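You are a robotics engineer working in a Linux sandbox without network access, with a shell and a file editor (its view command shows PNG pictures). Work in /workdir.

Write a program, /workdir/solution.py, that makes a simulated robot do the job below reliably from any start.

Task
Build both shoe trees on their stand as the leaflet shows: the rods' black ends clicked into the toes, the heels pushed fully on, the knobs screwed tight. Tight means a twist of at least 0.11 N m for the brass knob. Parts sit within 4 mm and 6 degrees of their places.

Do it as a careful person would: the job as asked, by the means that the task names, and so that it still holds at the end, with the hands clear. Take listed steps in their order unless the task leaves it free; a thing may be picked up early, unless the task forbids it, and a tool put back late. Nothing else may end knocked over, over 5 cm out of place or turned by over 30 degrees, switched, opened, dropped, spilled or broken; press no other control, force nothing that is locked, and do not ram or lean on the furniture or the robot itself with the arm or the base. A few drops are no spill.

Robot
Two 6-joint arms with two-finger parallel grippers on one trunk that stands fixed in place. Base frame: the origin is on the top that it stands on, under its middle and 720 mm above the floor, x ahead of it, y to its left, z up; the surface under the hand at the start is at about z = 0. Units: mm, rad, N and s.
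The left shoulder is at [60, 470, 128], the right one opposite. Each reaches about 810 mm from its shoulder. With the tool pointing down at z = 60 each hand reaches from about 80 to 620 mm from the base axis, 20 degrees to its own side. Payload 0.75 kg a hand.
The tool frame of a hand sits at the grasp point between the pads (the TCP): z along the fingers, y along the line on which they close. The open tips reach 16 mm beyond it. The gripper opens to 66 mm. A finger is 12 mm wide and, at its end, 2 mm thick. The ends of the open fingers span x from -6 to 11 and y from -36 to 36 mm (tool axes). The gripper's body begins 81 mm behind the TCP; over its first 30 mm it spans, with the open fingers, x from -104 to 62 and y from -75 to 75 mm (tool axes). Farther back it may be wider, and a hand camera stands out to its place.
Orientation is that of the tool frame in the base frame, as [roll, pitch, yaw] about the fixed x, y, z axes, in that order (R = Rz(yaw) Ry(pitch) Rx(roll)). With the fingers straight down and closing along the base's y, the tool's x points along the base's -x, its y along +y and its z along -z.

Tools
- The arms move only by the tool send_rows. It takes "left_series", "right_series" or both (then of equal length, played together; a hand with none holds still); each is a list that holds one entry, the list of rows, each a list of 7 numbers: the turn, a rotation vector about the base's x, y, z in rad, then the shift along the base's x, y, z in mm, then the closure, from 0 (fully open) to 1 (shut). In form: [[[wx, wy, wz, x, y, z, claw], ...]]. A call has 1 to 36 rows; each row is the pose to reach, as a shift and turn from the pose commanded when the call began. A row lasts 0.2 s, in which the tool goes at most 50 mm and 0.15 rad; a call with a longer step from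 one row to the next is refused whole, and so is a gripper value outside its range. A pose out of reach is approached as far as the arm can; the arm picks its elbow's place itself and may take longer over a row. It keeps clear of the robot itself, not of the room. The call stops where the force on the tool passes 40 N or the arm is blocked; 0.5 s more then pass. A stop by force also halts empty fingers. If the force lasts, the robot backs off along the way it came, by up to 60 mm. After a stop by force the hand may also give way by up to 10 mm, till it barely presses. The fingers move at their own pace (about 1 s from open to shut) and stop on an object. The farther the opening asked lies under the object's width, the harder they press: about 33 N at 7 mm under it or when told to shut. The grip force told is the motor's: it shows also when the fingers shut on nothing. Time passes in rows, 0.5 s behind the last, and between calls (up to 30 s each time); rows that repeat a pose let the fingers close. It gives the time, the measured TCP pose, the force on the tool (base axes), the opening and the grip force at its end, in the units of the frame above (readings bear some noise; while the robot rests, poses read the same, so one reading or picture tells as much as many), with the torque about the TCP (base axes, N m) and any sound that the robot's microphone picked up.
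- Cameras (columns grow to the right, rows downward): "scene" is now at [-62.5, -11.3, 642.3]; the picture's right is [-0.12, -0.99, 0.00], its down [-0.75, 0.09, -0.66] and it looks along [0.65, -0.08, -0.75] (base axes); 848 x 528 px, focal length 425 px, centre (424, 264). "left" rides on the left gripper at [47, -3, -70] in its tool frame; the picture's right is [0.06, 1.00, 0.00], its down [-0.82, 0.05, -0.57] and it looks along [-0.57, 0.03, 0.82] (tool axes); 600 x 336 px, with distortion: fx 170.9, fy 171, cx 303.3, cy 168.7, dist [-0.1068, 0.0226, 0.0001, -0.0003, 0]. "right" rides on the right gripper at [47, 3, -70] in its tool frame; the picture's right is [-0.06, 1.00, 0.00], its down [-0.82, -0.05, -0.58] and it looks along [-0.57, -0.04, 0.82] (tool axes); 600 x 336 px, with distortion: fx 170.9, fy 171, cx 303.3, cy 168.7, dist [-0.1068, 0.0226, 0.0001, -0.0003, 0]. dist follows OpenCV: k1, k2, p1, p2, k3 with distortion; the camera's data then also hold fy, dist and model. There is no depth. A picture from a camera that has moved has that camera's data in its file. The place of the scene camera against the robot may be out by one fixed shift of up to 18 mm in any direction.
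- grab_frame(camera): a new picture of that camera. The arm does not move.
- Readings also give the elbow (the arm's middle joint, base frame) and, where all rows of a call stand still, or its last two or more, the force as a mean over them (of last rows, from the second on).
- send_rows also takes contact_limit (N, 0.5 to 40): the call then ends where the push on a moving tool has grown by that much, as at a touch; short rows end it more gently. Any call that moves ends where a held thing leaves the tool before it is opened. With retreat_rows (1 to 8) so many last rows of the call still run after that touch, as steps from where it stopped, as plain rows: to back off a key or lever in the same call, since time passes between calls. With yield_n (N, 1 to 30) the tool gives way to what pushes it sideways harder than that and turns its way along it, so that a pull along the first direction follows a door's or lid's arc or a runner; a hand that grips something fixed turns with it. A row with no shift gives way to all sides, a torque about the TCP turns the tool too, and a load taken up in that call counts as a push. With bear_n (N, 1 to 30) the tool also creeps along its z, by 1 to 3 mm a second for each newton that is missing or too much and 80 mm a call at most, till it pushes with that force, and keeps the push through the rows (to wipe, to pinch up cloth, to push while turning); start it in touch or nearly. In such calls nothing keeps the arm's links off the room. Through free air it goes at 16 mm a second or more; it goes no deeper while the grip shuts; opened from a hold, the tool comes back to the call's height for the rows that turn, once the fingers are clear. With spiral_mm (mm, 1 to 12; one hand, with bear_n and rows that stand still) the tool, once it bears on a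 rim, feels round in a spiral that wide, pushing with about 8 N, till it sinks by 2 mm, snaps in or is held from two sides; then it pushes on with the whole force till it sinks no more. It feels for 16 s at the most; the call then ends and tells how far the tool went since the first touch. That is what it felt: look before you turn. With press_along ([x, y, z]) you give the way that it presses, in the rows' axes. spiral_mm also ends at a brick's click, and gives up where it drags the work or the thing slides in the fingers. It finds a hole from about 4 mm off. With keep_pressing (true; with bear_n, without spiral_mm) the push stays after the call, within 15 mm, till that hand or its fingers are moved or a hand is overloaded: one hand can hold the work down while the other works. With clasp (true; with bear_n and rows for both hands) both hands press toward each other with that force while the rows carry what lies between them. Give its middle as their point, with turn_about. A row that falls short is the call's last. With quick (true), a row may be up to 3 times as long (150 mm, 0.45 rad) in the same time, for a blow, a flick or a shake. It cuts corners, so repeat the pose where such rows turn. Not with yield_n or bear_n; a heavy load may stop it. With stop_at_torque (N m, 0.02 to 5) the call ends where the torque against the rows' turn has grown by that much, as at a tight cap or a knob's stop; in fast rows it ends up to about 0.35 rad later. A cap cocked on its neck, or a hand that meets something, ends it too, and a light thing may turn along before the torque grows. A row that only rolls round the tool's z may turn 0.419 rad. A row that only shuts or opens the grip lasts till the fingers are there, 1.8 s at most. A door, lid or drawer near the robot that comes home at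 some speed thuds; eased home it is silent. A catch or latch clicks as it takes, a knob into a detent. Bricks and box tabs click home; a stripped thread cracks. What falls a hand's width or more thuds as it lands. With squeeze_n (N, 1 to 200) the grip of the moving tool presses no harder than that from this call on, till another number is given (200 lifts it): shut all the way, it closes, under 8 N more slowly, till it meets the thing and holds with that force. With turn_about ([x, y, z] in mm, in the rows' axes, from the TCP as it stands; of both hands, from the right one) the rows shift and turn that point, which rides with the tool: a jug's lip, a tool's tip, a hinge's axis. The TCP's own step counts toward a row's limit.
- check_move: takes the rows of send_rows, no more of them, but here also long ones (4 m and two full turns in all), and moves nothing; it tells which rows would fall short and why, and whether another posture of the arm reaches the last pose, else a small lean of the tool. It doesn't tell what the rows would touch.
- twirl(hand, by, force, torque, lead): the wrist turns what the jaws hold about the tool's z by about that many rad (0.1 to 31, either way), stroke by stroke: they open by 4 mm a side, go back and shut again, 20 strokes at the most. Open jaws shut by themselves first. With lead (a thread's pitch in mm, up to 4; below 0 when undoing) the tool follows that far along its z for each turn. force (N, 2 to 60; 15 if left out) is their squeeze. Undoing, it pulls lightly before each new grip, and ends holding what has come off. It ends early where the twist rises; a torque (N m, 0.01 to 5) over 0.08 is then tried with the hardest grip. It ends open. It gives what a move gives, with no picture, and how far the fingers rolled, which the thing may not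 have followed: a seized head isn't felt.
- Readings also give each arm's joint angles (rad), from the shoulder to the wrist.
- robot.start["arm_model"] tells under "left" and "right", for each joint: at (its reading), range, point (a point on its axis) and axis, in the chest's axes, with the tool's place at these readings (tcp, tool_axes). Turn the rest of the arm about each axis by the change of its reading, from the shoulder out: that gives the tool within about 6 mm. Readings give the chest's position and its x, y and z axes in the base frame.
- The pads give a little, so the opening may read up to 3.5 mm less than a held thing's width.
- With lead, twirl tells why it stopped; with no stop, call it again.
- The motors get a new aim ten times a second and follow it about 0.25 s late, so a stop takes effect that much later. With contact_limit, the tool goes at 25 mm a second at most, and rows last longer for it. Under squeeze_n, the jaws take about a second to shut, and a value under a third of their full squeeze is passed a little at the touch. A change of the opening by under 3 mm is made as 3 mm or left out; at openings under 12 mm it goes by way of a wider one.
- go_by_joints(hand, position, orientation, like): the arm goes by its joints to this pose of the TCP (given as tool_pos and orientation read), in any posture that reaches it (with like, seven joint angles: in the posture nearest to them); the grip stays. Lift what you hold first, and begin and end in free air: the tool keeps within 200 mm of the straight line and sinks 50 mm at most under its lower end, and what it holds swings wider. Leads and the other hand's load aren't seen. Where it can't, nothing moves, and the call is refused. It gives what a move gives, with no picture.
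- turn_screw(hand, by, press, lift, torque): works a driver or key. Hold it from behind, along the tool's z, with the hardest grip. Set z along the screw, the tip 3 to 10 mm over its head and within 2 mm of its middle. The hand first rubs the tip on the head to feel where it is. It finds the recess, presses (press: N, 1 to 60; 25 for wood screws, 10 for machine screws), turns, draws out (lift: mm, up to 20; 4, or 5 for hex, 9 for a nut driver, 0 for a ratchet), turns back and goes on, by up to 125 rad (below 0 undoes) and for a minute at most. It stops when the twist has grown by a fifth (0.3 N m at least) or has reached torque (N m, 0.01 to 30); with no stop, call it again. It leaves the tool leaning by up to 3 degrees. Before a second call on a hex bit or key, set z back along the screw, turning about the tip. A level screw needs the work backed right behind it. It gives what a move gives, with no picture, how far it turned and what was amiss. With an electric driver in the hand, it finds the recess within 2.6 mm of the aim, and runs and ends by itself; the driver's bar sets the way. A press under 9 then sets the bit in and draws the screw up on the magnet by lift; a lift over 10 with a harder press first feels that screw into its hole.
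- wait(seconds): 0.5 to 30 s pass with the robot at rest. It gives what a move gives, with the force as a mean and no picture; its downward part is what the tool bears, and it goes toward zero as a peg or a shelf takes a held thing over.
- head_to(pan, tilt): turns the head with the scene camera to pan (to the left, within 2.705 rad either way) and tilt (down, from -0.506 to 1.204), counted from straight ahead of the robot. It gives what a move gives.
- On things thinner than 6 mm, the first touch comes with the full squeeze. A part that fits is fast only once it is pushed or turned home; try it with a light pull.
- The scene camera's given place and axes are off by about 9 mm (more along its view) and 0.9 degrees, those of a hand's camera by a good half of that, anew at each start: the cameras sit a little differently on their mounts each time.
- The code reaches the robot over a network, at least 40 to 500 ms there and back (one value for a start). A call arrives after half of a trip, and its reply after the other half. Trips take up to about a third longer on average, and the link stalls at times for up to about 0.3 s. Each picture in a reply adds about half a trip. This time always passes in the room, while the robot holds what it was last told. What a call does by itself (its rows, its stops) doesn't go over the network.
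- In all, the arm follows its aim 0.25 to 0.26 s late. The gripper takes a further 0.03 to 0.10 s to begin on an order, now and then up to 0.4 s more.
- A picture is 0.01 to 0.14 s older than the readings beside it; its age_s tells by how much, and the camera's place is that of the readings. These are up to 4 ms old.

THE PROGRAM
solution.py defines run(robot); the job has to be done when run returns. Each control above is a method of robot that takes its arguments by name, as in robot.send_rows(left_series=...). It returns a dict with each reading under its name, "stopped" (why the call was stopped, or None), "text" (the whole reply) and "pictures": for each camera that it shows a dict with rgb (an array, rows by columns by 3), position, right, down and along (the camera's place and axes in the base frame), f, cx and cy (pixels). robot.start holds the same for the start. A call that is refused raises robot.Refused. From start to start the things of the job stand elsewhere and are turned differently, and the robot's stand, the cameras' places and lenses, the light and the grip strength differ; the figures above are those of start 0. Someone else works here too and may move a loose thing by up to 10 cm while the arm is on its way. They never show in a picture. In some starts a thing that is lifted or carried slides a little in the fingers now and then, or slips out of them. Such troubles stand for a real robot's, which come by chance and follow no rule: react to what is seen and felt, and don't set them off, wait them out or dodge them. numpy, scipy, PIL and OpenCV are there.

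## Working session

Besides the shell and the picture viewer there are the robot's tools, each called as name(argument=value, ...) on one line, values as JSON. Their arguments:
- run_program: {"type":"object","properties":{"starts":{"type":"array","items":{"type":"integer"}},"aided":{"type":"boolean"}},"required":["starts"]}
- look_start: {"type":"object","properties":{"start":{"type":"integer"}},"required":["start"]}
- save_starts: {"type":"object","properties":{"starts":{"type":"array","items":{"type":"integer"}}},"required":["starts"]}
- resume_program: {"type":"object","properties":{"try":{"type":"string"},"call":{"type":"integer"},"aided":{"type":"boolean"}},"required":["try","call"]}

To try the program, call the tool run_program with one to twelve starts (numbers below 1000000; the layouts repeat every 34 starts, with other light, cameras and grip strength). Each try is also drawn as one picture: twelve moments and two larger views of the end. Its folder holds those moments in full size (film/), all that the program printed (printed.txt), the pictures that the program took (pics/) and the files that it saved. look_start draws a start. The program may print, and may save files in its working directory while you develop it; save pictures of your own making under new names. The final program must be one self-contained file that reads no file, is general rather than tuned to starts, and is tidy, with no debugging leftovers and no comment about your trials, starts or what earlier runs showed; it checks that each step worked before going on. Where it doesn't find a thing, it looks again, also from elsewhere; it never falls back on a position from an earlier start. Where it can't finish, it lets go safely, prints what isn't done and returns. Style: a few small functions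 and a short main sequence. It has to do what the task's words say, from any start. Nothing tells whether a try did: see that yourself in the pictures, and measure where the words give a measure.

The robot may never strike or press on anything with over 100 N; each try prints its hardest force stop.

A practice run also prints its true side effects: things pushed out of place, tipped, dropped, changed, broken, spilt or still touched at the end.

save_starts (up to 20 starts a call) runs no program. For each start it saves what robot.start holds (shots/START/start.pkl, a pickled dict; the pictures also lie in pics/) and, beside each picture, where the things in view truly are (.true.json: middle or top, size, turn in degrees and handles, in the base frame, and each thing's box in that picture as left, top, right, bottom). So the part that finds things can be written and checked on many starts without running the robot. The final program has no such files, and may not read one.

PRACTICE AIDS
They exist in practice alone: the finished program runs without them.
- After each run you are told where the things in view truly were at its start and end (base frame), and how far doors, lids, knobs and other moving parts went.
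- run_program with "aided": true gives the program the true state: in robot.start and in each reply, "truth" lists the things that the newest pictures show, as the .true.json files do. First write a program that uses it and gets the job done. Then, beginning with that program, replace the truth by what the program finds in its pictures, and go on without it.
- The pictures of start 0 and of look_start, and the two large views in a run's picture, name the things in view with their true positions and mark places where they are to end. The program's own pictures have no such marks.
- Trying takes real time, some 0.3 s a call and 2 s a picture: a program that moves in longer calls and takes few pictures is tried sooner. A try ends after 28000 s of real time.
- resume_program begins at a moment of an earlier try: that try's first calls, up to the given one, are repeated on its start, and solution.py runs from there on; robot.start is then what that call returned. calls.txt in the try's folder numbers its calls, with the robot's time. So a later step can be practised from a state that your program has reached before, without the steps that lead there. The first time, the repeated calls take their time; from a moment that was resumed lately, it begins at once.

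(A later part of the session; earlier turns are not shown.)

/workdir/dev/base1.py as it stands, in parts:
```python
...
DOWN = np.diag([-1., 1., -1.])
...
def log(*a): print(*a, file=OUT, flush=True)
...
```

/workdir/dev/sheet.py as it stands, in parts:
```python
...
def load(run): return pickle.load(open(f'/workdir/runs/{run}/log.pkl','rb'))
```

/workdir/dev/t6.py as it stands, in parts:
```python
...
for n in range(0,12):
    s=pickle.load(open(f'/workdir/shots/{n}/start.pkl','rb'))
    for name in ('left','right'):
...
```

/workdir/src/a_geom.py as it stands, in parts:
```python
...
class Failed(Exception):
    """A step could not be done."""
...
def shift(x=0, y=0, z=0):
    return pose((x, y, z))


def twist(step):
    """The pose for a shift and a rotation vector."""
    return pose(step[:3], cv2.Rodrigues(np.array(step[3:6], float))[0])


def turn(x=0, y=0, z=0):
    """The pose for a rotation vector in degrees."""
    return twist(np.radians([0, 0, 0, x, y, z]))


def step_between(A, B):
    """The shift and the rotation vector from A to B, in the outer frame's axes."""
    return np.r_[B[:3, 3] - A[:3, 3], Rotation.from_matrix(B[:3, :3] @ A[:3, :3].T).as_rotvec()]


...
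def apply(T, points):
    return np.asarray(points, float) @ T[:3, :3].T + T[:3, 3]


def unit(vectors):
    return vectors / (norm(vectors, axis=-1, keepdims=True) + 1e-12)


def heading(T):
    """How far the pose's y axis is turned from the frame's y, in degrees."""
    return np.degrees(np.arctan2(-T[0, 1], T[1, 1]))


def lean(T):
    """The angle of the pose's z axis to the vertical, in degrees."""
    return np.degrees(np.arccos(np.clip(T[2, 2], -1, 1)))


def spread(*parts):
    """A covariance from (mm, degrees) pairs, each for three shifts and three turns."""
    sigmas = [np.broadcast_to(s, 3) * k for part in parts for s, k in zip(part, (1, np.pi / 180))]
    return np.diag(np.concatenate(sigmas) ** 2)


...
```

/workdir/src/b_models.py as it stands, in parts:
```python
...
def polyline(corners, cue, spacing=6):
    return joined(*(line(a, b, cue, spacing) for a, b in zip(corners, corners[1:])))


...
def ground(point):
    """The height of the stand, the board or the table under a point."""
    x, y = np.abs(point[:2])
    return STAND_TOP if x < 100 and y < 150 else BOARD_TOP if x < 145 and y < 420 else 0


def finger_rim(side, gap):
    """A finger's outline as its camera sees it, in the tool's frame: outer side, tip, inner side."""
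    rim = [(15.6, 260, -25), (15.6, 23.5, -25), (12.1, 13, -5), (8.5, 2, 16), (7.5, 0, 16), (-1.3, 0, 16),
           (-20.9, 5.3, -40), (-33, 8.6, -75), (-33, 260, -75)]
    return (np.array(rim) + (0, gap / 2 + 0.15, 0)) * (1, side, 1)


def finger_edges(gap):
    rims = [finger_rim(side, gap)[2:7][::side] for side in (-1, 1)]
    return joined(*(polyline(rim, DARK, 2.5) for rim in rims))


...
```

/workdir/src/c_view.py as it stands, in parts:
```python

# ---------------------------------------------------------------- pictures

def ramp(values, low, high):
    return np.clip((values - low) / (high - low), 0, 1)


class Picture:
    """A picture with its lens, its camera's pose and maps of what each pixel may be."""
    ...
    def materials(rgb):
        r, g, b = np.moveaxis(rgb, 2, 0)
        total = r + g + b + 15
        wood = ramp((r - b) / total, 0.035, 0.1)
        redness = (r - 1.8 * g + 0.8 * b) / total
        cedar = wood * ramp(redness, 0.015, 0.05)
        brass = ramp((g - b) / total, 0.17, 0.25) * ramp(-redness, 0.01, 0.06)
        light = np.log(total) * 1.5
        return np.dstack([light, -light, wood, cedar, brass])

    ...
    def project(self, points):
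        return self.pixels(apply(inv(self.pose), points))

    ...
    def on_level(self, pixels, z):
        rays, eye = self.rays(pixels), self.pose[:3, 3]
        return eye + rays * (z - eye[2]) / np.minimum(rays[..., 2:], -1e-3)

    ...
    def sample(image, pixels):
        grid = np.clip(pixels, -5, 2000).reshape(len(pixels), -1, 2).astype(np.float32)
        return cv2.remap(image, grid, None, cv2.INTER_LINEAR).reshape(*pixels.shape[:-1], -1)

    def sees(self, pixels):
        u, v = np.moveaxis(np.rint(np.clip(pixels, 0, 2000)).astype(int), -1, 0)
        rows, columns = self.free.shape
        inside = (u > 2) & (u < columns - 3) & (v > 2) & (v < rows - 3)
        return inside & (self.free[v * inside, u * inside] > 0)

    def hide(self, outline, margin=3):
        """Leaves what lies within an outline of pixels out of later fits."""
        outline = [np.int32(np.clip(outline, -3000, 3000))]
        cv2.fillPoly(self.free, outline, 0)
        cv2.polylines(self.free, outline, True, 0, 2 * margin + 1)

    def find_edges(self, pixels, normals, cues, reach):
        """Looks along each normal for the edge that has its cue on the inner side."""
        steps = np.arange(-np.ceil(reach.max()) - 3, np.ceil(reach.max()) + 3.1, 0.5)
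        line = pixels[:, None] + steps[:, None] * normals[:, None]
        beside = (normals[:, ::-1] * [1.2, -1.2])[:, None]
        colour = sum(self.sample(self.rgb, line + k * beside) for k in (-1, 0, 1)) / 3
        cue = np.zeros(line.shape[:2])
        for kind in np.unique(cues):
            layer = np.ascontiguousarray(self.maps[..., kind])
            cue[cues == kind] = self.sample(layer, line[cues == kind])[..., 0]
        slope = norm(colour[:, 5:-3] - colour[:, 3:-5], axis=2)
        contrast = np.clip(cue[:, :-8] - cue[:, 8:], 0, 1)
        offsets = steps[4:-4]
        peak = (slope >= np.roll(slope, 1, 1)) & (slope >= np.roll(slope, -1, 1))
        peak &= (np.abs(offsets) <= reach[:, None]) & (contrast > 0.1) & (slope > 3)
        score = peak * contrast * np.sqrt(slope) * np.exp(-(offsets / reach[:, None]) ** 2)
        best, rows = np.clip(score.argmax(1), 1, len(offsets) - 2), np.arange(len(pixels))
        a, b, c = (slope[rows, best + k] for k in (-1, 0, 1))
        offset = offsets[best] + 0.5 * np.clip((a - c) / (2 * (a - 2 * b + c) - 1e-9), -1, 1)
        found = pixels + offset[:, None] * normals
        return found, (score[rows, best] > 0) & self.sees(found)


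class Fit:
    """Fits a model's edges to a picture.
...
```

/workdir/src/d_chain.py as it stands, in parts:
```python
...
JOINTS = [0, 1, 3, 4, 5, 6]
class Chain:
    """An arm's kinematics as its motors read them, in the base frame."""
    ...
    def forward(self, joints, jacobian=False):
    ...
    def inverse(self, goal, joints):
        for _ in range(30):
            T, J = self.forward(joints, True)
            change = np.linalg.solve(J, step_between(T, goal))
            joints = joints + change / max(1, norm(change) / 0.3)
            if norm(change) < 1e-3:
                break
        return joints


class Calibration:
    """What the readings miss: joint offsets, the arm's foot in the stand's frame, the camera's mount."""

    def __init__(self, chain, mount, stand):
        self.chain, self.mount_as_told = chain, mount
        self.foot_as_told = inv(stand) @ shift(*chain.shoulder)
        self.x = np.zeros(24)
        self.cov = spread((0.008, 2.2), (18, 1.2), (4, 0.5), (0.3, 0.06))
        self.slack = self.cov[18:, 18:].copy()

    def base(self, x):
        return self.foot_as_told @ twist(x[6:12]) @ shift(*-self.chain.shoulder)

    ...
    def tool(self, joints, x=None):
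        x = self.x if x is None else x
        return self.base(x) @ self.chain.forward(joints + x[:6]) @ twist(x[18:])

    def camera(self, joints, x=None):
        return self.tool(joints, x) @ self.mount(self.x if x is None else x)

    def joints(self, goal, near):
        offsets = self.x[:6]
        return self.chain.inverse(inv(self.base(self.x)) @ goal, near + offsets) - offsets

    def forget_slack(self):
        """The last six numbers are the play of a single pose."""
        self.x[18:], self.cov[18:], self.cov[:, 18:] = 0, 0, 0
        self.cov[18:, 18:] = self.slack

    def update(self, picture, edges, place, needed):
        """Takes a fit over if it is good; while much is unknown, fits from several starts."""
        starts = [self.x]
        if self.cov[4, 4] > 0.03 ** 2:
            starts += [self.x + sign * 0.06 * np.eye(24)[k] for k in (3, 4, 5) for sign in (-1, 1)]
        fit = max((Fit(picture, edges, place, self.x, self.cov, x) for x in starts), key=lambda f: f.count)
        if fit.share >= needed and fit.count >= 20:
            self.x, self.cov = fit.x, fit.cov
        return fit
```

View /workdir/v/a.png

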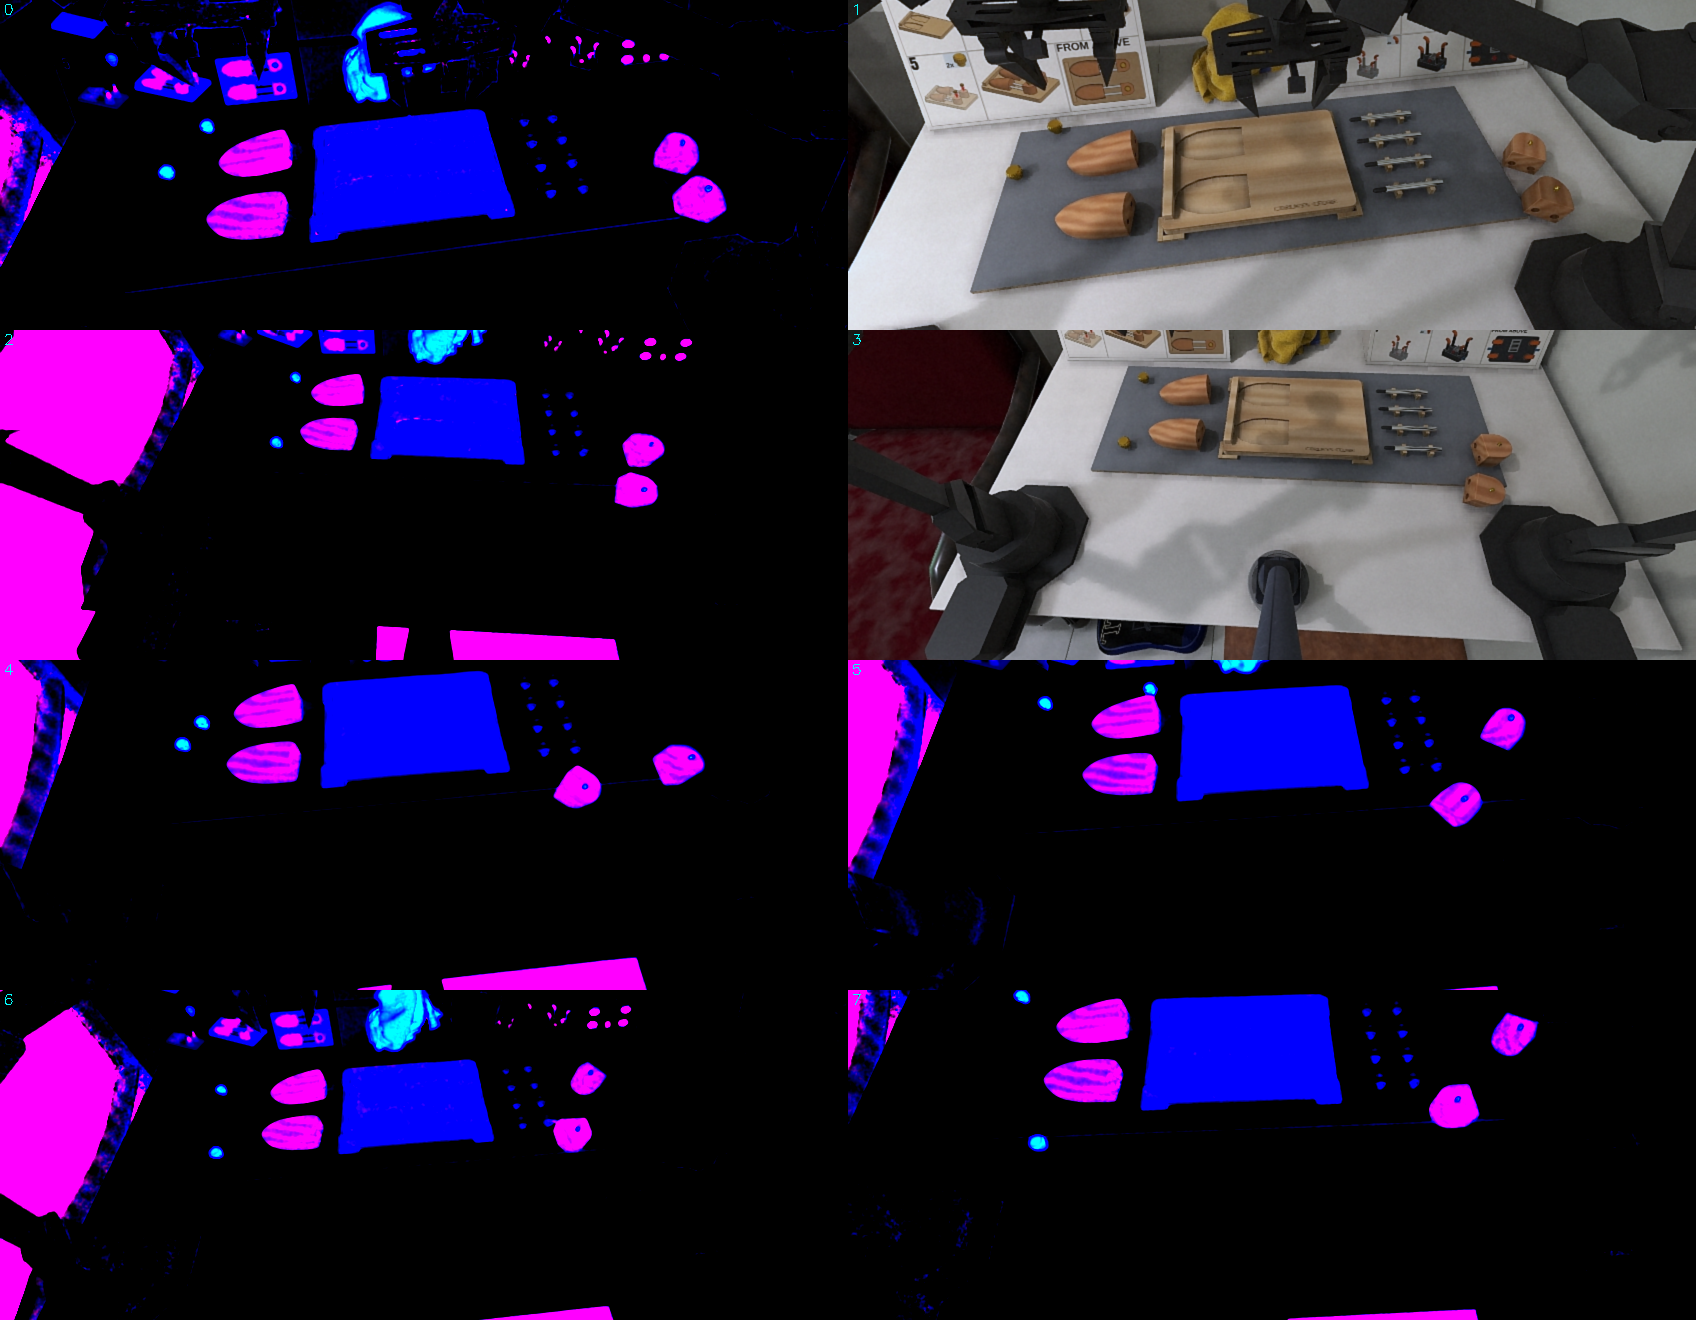

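```bash
cd /workdir && python - <<'E'
s=open('src/c_view.py').read()
s=s.replace("return np.dstack([light, -light, wood, cedar, brass])","return np.dstack([light, -light, wood, cedar, brass, light - 1.5 * wood])")
s=s.replace("cedar = wood * ramp(redness, 0.015, 0.05)","cedar = wood * ramp(redness, 0.015, 0.05) * ramp(-redness, -0.36, -0.28)")
s=s.replace('''    def find_edges(''','''    def cover(self, part, T, margin=3):
        self.hide(cv2.convexHull(np.float32(self.project(apply(T, part.body)))), margin)

    def from_above(self, image, xs, ys, z):
        """A map of the picture laid out on a level, with x down its rows."""
        pixels = self.project(np.stack(np.broadcast_arrays(xs[:, None], ys, z), -1))
        return self.sample(np.ascontiguousarray(image), pixels)[..., 0] * self.sees(pixels)

    def find_edges(''')
open('src/c_view.py','w').write(s)
s=open('src/d_chain.py').read()
s=s.replace('''            if norm(change) < 1e-3:
                break
        return joints
''','''            if norm(change) < 1e-3:
                break
        return joints

    def facing(self, goal):
        """A relaxed posture that is turned toward the goal."""
        now, wanted = (np.arctan2(*(T[:3, 3] - self.shoulder)[1::-1]) for T in (self.tool, goal))
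        return np.array([self.zero[0] + self.axes[0, 2] * (wanted - now), 0.1, 1.5, 0, 1.5, 0])

    def comfortable(self, joints):
        inside = (joints > self.limits[:, 0] + 0.06) & (joints < self.limits[:, 1] - 0.06)
        wrist = apply(self.forward(joints) @ inv(self.tool), self.points[4])
        return inside.all() and joints[4] > 0.3 and norm(wrist - self.shoulder) < 592
''')
a=s.index("    def joints(self, goal, near):"); b=s.index("    def forget_slack")
s=s[:a]+'''    def joints(self, goal, near=None):
        goal = inv(self.base(self.x)) @ goal
        joints = self.chain.inverse(goal, self.chain.facing(goal) if near is None else near + self.x[:6])
        return (joints - self.x[:6] + np.pi) % (2 * np.pi) - np.pi

'''+s[b:]
a=s.index("    def update(")
s=s[:a]+'''    def update(self, picture, edges, place, nudges):
        """Fits from each of the nudged starts and takes the best fit over if it is good."""
        self.forget_slack()
        fits = [Fit(picture, edges, place, self.x, self.cov, self.x + nudge) for nudge in nudges]
        fit = max(fits, key=lambda fit: fit.count)
        if fit.share > 0.4 and fit.count >= 20:
            self.x, self.cov = fit.x, fit.cov
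        self.x[18:] = 0
        return fit

    def fit_fingers(self, picture, gap):
        return self.update(picture, lambda eye: finger_edges(gap), lambda x: inv(self.mount(x)), [0])

    def fit_stand(self, picture):
        unsure = np.sqrt(np.diag(self.cov)[3:6]).max() > 0.02
        nudges = [0] + [sign * 0.06 * np.eye(24)[k] for k in (3, 4, 5) for sign in (-1, 1) if unsure]
        return self.update(picture, stand_edges, lambda x: inv(self.camera(picture.joints, x)), nudges)
'''
open('src/d_chain.py','w').write(s)
E
cat > src/e_arm.py <<'E'


class Arm:
    """Moves one hand in the stand's frame.

    The joints trail their aim by their friction and their load, so each aim leads by as much.
    """

    def __init__(self, robot, name, stand):
        self.robot, self.name, self.closure = robot, name, 0.0
        self.chain = Chain(robot.start['arm_model'][name], robot.start['chest position'])
        self.read(robot.wait(seconds=1))
        self.calibration = Calibration(self.chain, inv(self.told) @ grab(robot, name).pose, stand)
        self.lose_aim()

    def read(self, reply):
        turned = Rotation.from_euler('xyz', reply[self.name + '_orientation']).as_matrix()
        self.told = pose(reply[self.name + '_tool_pos'], turned)
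        self.joints = self.chain.inverse(self.told, np.array(reply[self.name + '_joint angles'])[JOINTS])
        self.gap = reply[self.name + '_finger_gap']
        return reply

    @property
    def pose(self):
        return self.calibration.tool(self.joints)

    def lag(self, joints, directions):
        reach = norm((self.chain.forward(joints)[:3, 3] - self.chain.shoulder)[:2])
        friction = np.array([3, 2.5 + 0.034 * reach, 7, 3, 4.5, 2.5])
        return (directions * friction + [0, 2.5 - 0.036 * reach, 0, 0, 0, 0]) / 1000

    def lose_aim(self):
        """After a stop the aim lies somewhere near the hand; the next moves tell where."""
        self.aim, self.doubt = self.joints + self.lag(self.joints, 0), np.full(6, 50.0)

    def learn_aim(self, directions):
        self.doubt += 0.7
        gain = np.abs(directions) * self.doubt / (self.doubt + 1)
        self.aim = self.aim - gain * (self.aim - self.joints - self.lag(self.joints, directions))
        self.doubt *= 1 - gain

    def send(self, aims, **options):
        for first in range(0, len(aims), 36):
            origin, part = self.chain.forward(self.aim), aims[first:first + 36]
            rows = [[*np.roll(step_between(origin, self.chain.forward(aim)), 3).tolist(), self.closure] for aim in part]
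            reply = self.read(self.robot.send_rows(**{self.name + '_series': [rows]}, **options))
            self.aim = part[-1]
            if reply['stopped']:
                self.lose_aim()
                break
        return reply

    def reaches(self, goal):
        joints = self.calibration.joints(goal)
        return norm(step_between(self.calibration.tool(joints), goal)) < 0.1 and self.chain.comfortable(joints)

    def plan(self, goal, pace):
        """The aims for an eased straight move, and the way that each joint turns at its end."""
        start, end = self.joints, self.calibration.joints(goal)
        origin, way = self.pose[:3, 3], goal[:3, 3] - self.pose[:3, 3]
        swing = np.abs(end - start)
        turning = max(swing[0], swing[1], swing[3:].sum(), norm(step_between(self.pose, goal)[3:]))
        count = int(np.ceil(1.5 * max(norm(way) / pace, turning / 0.1))) + 2
        aims, joints, lead = [], start, self.aim - start
        for share in np.linspace(0, 1, count + 1)[1:]:
            share = share * share * (3 - 2 * share)
            between = start + share * (end - start)
            T = pose(origin + share * way, self.calibration.tool(between)[:3, :3])
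            before, joints = joints, self.calibration.joints(T, between)
            directions = np.sign(joints - before)
            lead = lead + np.clip(self.lag(joints, directions) - lead, -0.02, 0.02)
            aims.append(joints + lead)
        return aims, directions

    def move(self, goal, pace=28, **options):
        """Goes straight to a pose in free air. Tells whether it got there unhindered."""
        aims, directions = self.plan(goal, pace)
        if self.send(aims, **options)['stopped']:
            return False
        self.learn_aim(directions)
        return True

    def settle(self, goal, within=0.6):
        """Trims the last millimetres, if it can without the shoulder, whose friction is the greatest."""
        scale = np.array([1, 1, 1, 50, 50, 50])
        for _ in range(6):
            error = step_between(self.pose, goal) * scale
            if norm(error[:3]) < within and norm(error[3:]) < 2 * within:
                return True
            to_base = np.kron(np.eye(2), self.calibration.base(self.calibration.x)[:3, :3].T)
            J = self.chain.forward(self.joints, True)[1] * scale[:, None]
            change = np.linalg.solve(J, to_base @ error)
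            if abs(change[1]) < 0.008:
                change = np.linalg.lstsq(J * [1, 0, 1, 1, 1, 1], to_base @ error, rcond=None)[0]
            directions = np.sign(change) * (np.abs(change) * norm(J, axis=0) > 0.25)
            aim = np.where(directions, self.joints + change + self.lag(self.joints, directions), self.aim)
            self.send([(self.aim + aim) / 2, aim])
            self.learn_aim(directions)
        return False

    def set_gap(self, gap, squeeze=200):
        self.closure = float(np.clip(1 - gap / 66, 0, 1))
        return self.send([self.aim] * 2, squeeze_n=squeeze)

    def hide_fingers(self, picture):
        for side in (-1, 1):
            rim = polyline(finger_rim(side, self.gap), DARK, 3)[0]
            picture.hide(picture.pixels(apply(inv(self.calibration.mount(self.calibration.x)), rim)))

    def look(self, masked=True):
        picture = grab(self.robot, self.name)
        self.joints = self.chain.inverse(picture.pose @ inv(self.calibration.mount_as_told), self.joints)
        picture.joints, picture.tool, picture.pose = self.joints, self.pose, self.calibration.camera(self.joints)
        if masked:
            self.hide_fingers(picture)
        return picture

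    def viewing(self, target, distance, hand, above=0.1):
        """The pose, turned like `hand`, that shows a point a little above the picture's middle."""
        mount = self.calibration.mount(self.calibration.x)
        return shift(*target) @ hand @ shift(*-apply(mount, unit(np.array([0, -above, 1])) * distance))

    def travel(self, goal, height=110):
        """Goes up, over and down to a pose, with the fingertips clear of everything on the table."""
        here = self.pose
        for T in (here, goal):
            if T[2, 3] < height - 15 and not self.move(shift(z=height - T[2, 3]) @ T):
                raise Failed(f'the {self.name} hand was stopped on its way')
        if not self.move(goal):
            raise Failed(f'the {self.name} hand was stopped on its way')


def grab(robot, camera):
    return Picture(robot.grab_frame(camera=camera)['pictures'][camera])


def hand(yaw=0, pitch=0, roll=0):
    """Fingers down, the camera looking along x turned by yaw; pitch lifts the fingers toward that side."""
    return turn(z=yaw) @ turn(x=roll) @ turn(y=-pitch) @ DOWN


def calibrate(arm, target, side):
    """Shows the stand to a hand's camera from many sides and fits the arm's errors to it."""
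    calibration, pictures = arm.calibration, []
    for yaw, pitch, roll, distance in ((45, 0, 0, 320), (0, -15, 0, 280), (-40, 0, 12, 230), (15, 15, -15, 220),
                                       (60, -20, 0, 200), (90, 0, 15, 200), (90, 22, 0, 230), (135, 5, -12, 220),
                                       (170, -15, 0, 220), (90, -10, -15, 180)):
        view = arm.viewing(target, distance, hand(-side * yaw, pitch, side * roll), 0.3)
        if arm.reaches(view):
            arm.travel(view)
            picture = arm.look(masked=False)
            if len(pictures) < 3:
                calibration.fit_fingers(picture, arm.gap)
            arm.hide_fingers(picture)
            picture.free[cv2.dilate(picture.maps[..., CEDAR], np.ones((5, 5))) > 0.7] = 0
            calibration.fit_stand(picture)
            pictures.append(picture)
    calibration.cov *= 9
    shares = [calibration.fit_stand(picture).share for picture in pictures]
    return len(shares) >= 5 and np.median(shares) > 0.6
E
cat > src/f_find.py <<'E'


# ---------------------------------------------------------------- finding things

def fit_pose(picture, edges, T, cov, middle=(0, 0, 0), frame=np.eye(4)):
    """Refines a pose given in `frame`; `cov` is about the point `middle`, in that frame's axes."""
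    pivot = shift(*apply(T, middle))
    before, after = inv(picture.pose) @ frame @ pivot, inv(pivot) @ T
    fit = Fit(picture, edges, lambda x: before @ twist(x) @ after, np.zeros(6), cov)
    fit.pose = pivot @ twist(fit.x) @ after
    return fit


def fit_part(picture, part, T, cov, frame=np.eye(4)):
    return fit_pose(picture, part.edges, T, cov, part.middle, frame)


def fit_stand(picture):
    """The stand's pose in the base frame, as the scene camera has it."""
    xs, ys = np.arange(100, 600, 2.0), np.arange(-500, 500, 2.0)
    pine = picture.maps[..., WOOD] - picture.maps[..., CEDAR] - picture.maps[..., BRASS]
    mask = cv2.morphologyEx(np.uint8(picture.from_above(pine, xs, ys, 25) > 0.4), cv2.MORPH_OPEN, np.ones((9, 9)))
    contours = cv2.findContours(mask, cv2.RETR_EXTERNAL, cv2.CHAIN_APPROX_NONE)[0]
    if not contours:
        return None
    (v, u), _, angle = cv2.minAreaRect(max(contours, key=cv2.contourArea))
    guess = shift(xs[0] + 2 * u, ys[0] + 2 * v) @ turn(z=-((angle + 45) % 90 - 45))
    fits = [fit_pose(picture, stand_edges, shift(z=z) @ guess, spread((9, 1.5))) for z in (0, -15, 15)]
    fit = max(fits, key=lambda fit: fit.count)
    return fit.pose if fit.share > 0.5 else None


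def find_stand(robot):
    for pan, tilt in (None, None), (0, 0.9), (0.3, 1), (-0.3, 1):
        if pan is not None:
            robot.head_to(pan=pan, tilt=tilt)
        T = fit_stand(grab(robot, 'scene'))
        if T is not None:
            return shift(*T[:2, 3]) @ turn(z=heading(T))
    raise Failed('the stand was not found')


def resting(part, rest, spot, yaw=0):
    """The part's pose when it lies on the ground, turned by `rest`, with its middle over a spot."""
    T = turn(z=yaw) @ rest @ shift(*-part.middle)
    return shift(spot[0], spot[1], ground(spot) - apply(T, part.body)[:, 2].min()) @ T


def on_table(point):
    return -290 < point[0] < 175 and abs(point[1]) < 600


def blobs(picture, part):
    """The spots where patches of the part's colour and about its size lie, the likeliest first."""
    mask = np.uint8(cv2.GaussianBlur(picture.maps[..., part.cue], (0, 0), 1) > 0.3) & picture.free
    count, labels, stats, middles = cv2.connectedComponentsWithStats(mask)
    found = []
    for k in np.flatnonzero(stats[:, cv2.CC_STAT_AREA] > 20)[1:]:
        spot = picture.on_level(middles[k], 25)
        spot = picture.on_level(middles[k], ground(spot) + part.middle[2])
        shape = cv2.convexHull(np.float32(picture.project(apply(resting(part, np.eye(4), spot), part.body))))
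        size = stats[k, cv2.CC_STAT_AREA] / max(cv2.contourArea(shape), 1)
        if on_table(spot) and 0.3 < size < 3.5:
            found.append((abs(np.log(size)), spot))
            if size > 1.4:
                pixels = np.float32(np.argwhere(labels == k)[:, ::-1])
                halves = cv2.kmeans(pixels, 2, None, (cv2.TERM_CRITERIA_MAX_ITER, 10, 0), 2, cv2.KMEANS_PP_CENTERS)[2]
                found += [(abs(np.log(size / 2)), picture.on_level(half, spot[2])) for half in halves]
    return [spot for _, spot in sorted(found, key=lambda item: item[0])]
E
cat > dev/t10.py <<'E'
from shape import *
import json,time
for n in range(34):
    s=pickle.load(open(f'/workdir/shots/{n}/start.pkl','rb')); p=Picture(s['pictures']['scene']); t=time.time()
    tr=json.load(open(glob.glob(f'/workdir/shots/{n}/pics/*scene.true.json')[0]))['things']
    st=[x['centre'] for x in tr if 'stand' in x['name']][0]
    T=fit_stand(p)
    if T is None: print(n,'none'); continue
    p.pose=inv(T)@p.pose; out=[]
    for part in (Toe,Heel,Knob):
        B=blobs(p,part); true=[np.subtract(x['centre'],st)[:2] for x in tr if part.name in x['name']]
        out.append(part.name+' '+' '.join(f'{min(norm(b[:2]-c) for c in true):.0f}' for b in B)+f' /{len(true)}')
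    print(n,(T[:3,3]-[*st[:2],0]).round(),round(heading(T),1),round(lean(T),1),' | '.join(out),round(time.time()-t,1))
E
cd dev; python t10.py
```

```text
0 [-2. -4. 21.] 1.2 0.5 toe 10 9 714 723 /2 | heel 4 3 741 691 672 725 697 715 /2 | knob 2 1 /2 0.7
1 [ 1. -4. 10.] -0.2 0.5 toe 10 9 630 655 /2 | heel 3 8 669 624 642 590 614 645 /2 | knob 2 1 /2 0.7
2 [  8.   3. -12.] 0.7 0.3 toe 10 9 705 530 /2 | heel 8 4 530 574 543 491 516 550 /2 | knob 2 2 /2 0.7
3 [9. 8. 8.] 1.7 0.9 toe 10 9 559 674 /2 | heel 4 555 600 572 520 2 545 576 /2 | knob 2 2 /2 0.7
4 [11. -5. 18.] -0.7 0.4 toe 10 9 577 657 /2 | heel 613 566 539 592 3 4 564 588 /2 | knob 2 2 /2 0.5
5 [-12.   7.  23.] 0.1 0.7 toe 11 10 592 731 /2 | heel 5 623 577 600 547 5 572 598 /2 | knob 2 1 /2 0.7
6 [12.  4.  3.] 1.2 0.4 toe 9 8 610 614 /2 | heel 4 575 626 6 571 623 596 599 /2 | knob 2 2 /2 0.5
7 [9. 2. 6.] 0.1 0.5 toe 10 9 622 613 /2 | heel 573 626 4 633 579 5 605 598 /2 | knob 2 2 /2 0.6
8 [-1.  4. 16.] 0.8 0.3 toe 9 9 544 721 /2 | heel 5 535 580 3 503 555 528 556 /2 | knob 2 2 /2 0.6
9 [ 9. 11. 12.] -0.5 0.6 toe 10 9 685 569 /2 | heel 10 2 567 611 581 529 554 587 /2 | knob 1 2 /2 0.6
10 [ 8. 15. 13.] -0.1 1.1 toe 10 9 686 708 /2 | heel 14 2 639 691 698 645 670 663 /2 | knob 2 2 /2 0.6
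11 [-9. -4. 13.] -0.3 1.1 toe 8 9 643 732 /2 | heel 7 658 607 669 616 4 641 631 /2 | knob 2 4 /2 0.6
12 [-2.  4. -7.] -0.4 0.8 toe 9 8 704 541 /2 | heel 4 5 586 542 503 555 527 563 /2 | knob 2 2 /2 0.5
13 [13.  6.  6.] -0.5 0.2 toe 10 9 627 707 /2 | heel 5 617 663 585 637 6 610 639 /2 | knob 2 2 /2 0.6
14 [4. 3. 5.] 0.4 0.5 toe 10 9 630 726 /2 | heel 5 4 643 592 641 588 613 616 /2 | knob 2 2 /2 0.6
15 [  6. -13.  13.] -0.4 0.3 toe 10 9 694 704 /2 | heel 1 666 717 654 707 2 679 691 /2 | knob 2 2 /2 0.5
16 [ 1. -0. -5.] -0.5 0.3 toe 11 9 704 571 /2 | heel 4 564 609 526 579 9 552 585 /2 | knob 1 /2 0.5
17 [-18.   2.  25.] -0.5 0.5 toe 10 9 638 566 /2 | heel 608 563 5 2 583 531 556 584 /2 | knob 2 2 /2 0.6
18 [ 15. -11.   4.] 0.0 0.4 toe 11 10 707 618 /2 | heel 5 6 633 581 591 644 615 605 /2 | knob 2 3 /2 0.6
19 [ 6. 12. 13.] 0.9 1.0 toe 11 9 627 727 /2 | heel 3 3 593 645 656 604 629 618 /2 | knob 2 2 /2 0.6
20 [-1. -6.  2.] 0.3 0.9 toe 10 9 736 701 /2 | heel 2 5 731 683 662 715 687 706 /2 | knob 2 1 /2 0.5
21 [-13.  -2.  11.] 0.3 0.8 toe 10 8 710 547 /2 | heel 8 5 541 585 503 555 527 561 /2 | knob 1 0 /2 0.5
22 [ 7. 18. 17.] 0.9 0.7 toe 10 8 639 721 /2 | heel 5 3 600 652 656 603 628 625 /2 | knob 2 2 /2 0.5
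23 [-1.  8. 11.] -0.4 0.2 toe 10 11 707 542 /2 | heel 8 3 538 580 499 550 523 558 /2 | knob 2 3 /2 0.5
24 [-3.  3. 27.] -0.2 0.3 toe 10 9 645 502 /2 | heel 5 2 542 498 517 464 489 518 /2 | knob 1 2 /2 0.5
25 [ 1. 16.  3.] 0.1 0.4 toe 10 9 594 653 /2 | heel 2 597 640 4 556 607 580 617 /2 | knob 1 2 /2 0.5
26 [-0.  5. 23.] -0.1 0.6 toe 10 9 567 702 /2 | heel 6 557 603 4 525 579 550 578 /2 | knob 2 2 /2 0.6
27 [ 6. -1. -3.] 0.2 0.7 toe 9 9 661 558 /2 | heel 3 7 602 559 571 520 544 579 /2 | knob 3 2 /2 0.5
28 [ 5.  3. 17.] 0.3 0.2 toe 12 9 653 528 /2 | heel 4 8 568 526 484 536 508 545 /2 | knob 1 3 /2 0.6
29 [14.  4.  1.] -0.3 0.6 toe 11 9 698 649 /2 | heel 3 6 634 681 662 609 634 656 /2 | knob 2 2 /2 0.6
30 [ 3. -4. -8.] -0.6 0.6 toe 11 9 621 737 /2 | heel 4 608 655 581 634 4 606 630 /2 | knob 2 2 /2 0.5
31 [-1. -2. 16.] 0.5 0.4 toe 10 9 640 720 /2 | heel 4 3 657 606 606 660 632 630 /2 | knob 2 4 /2 0.6
32 [6. 9. 1.] -0.4 0.9 toe 10 9 647 635 /2 | heel 3 649 598 649 596 3 621 622 /2 | knob 2 2 /2 0.5
33 [17. 10. -7.] 0.1 0.3 toe 10 9 714 726 /2 | heel 5 3 672 724 730 677 703 697 /2 | knob 2 2 /2 0.5
```

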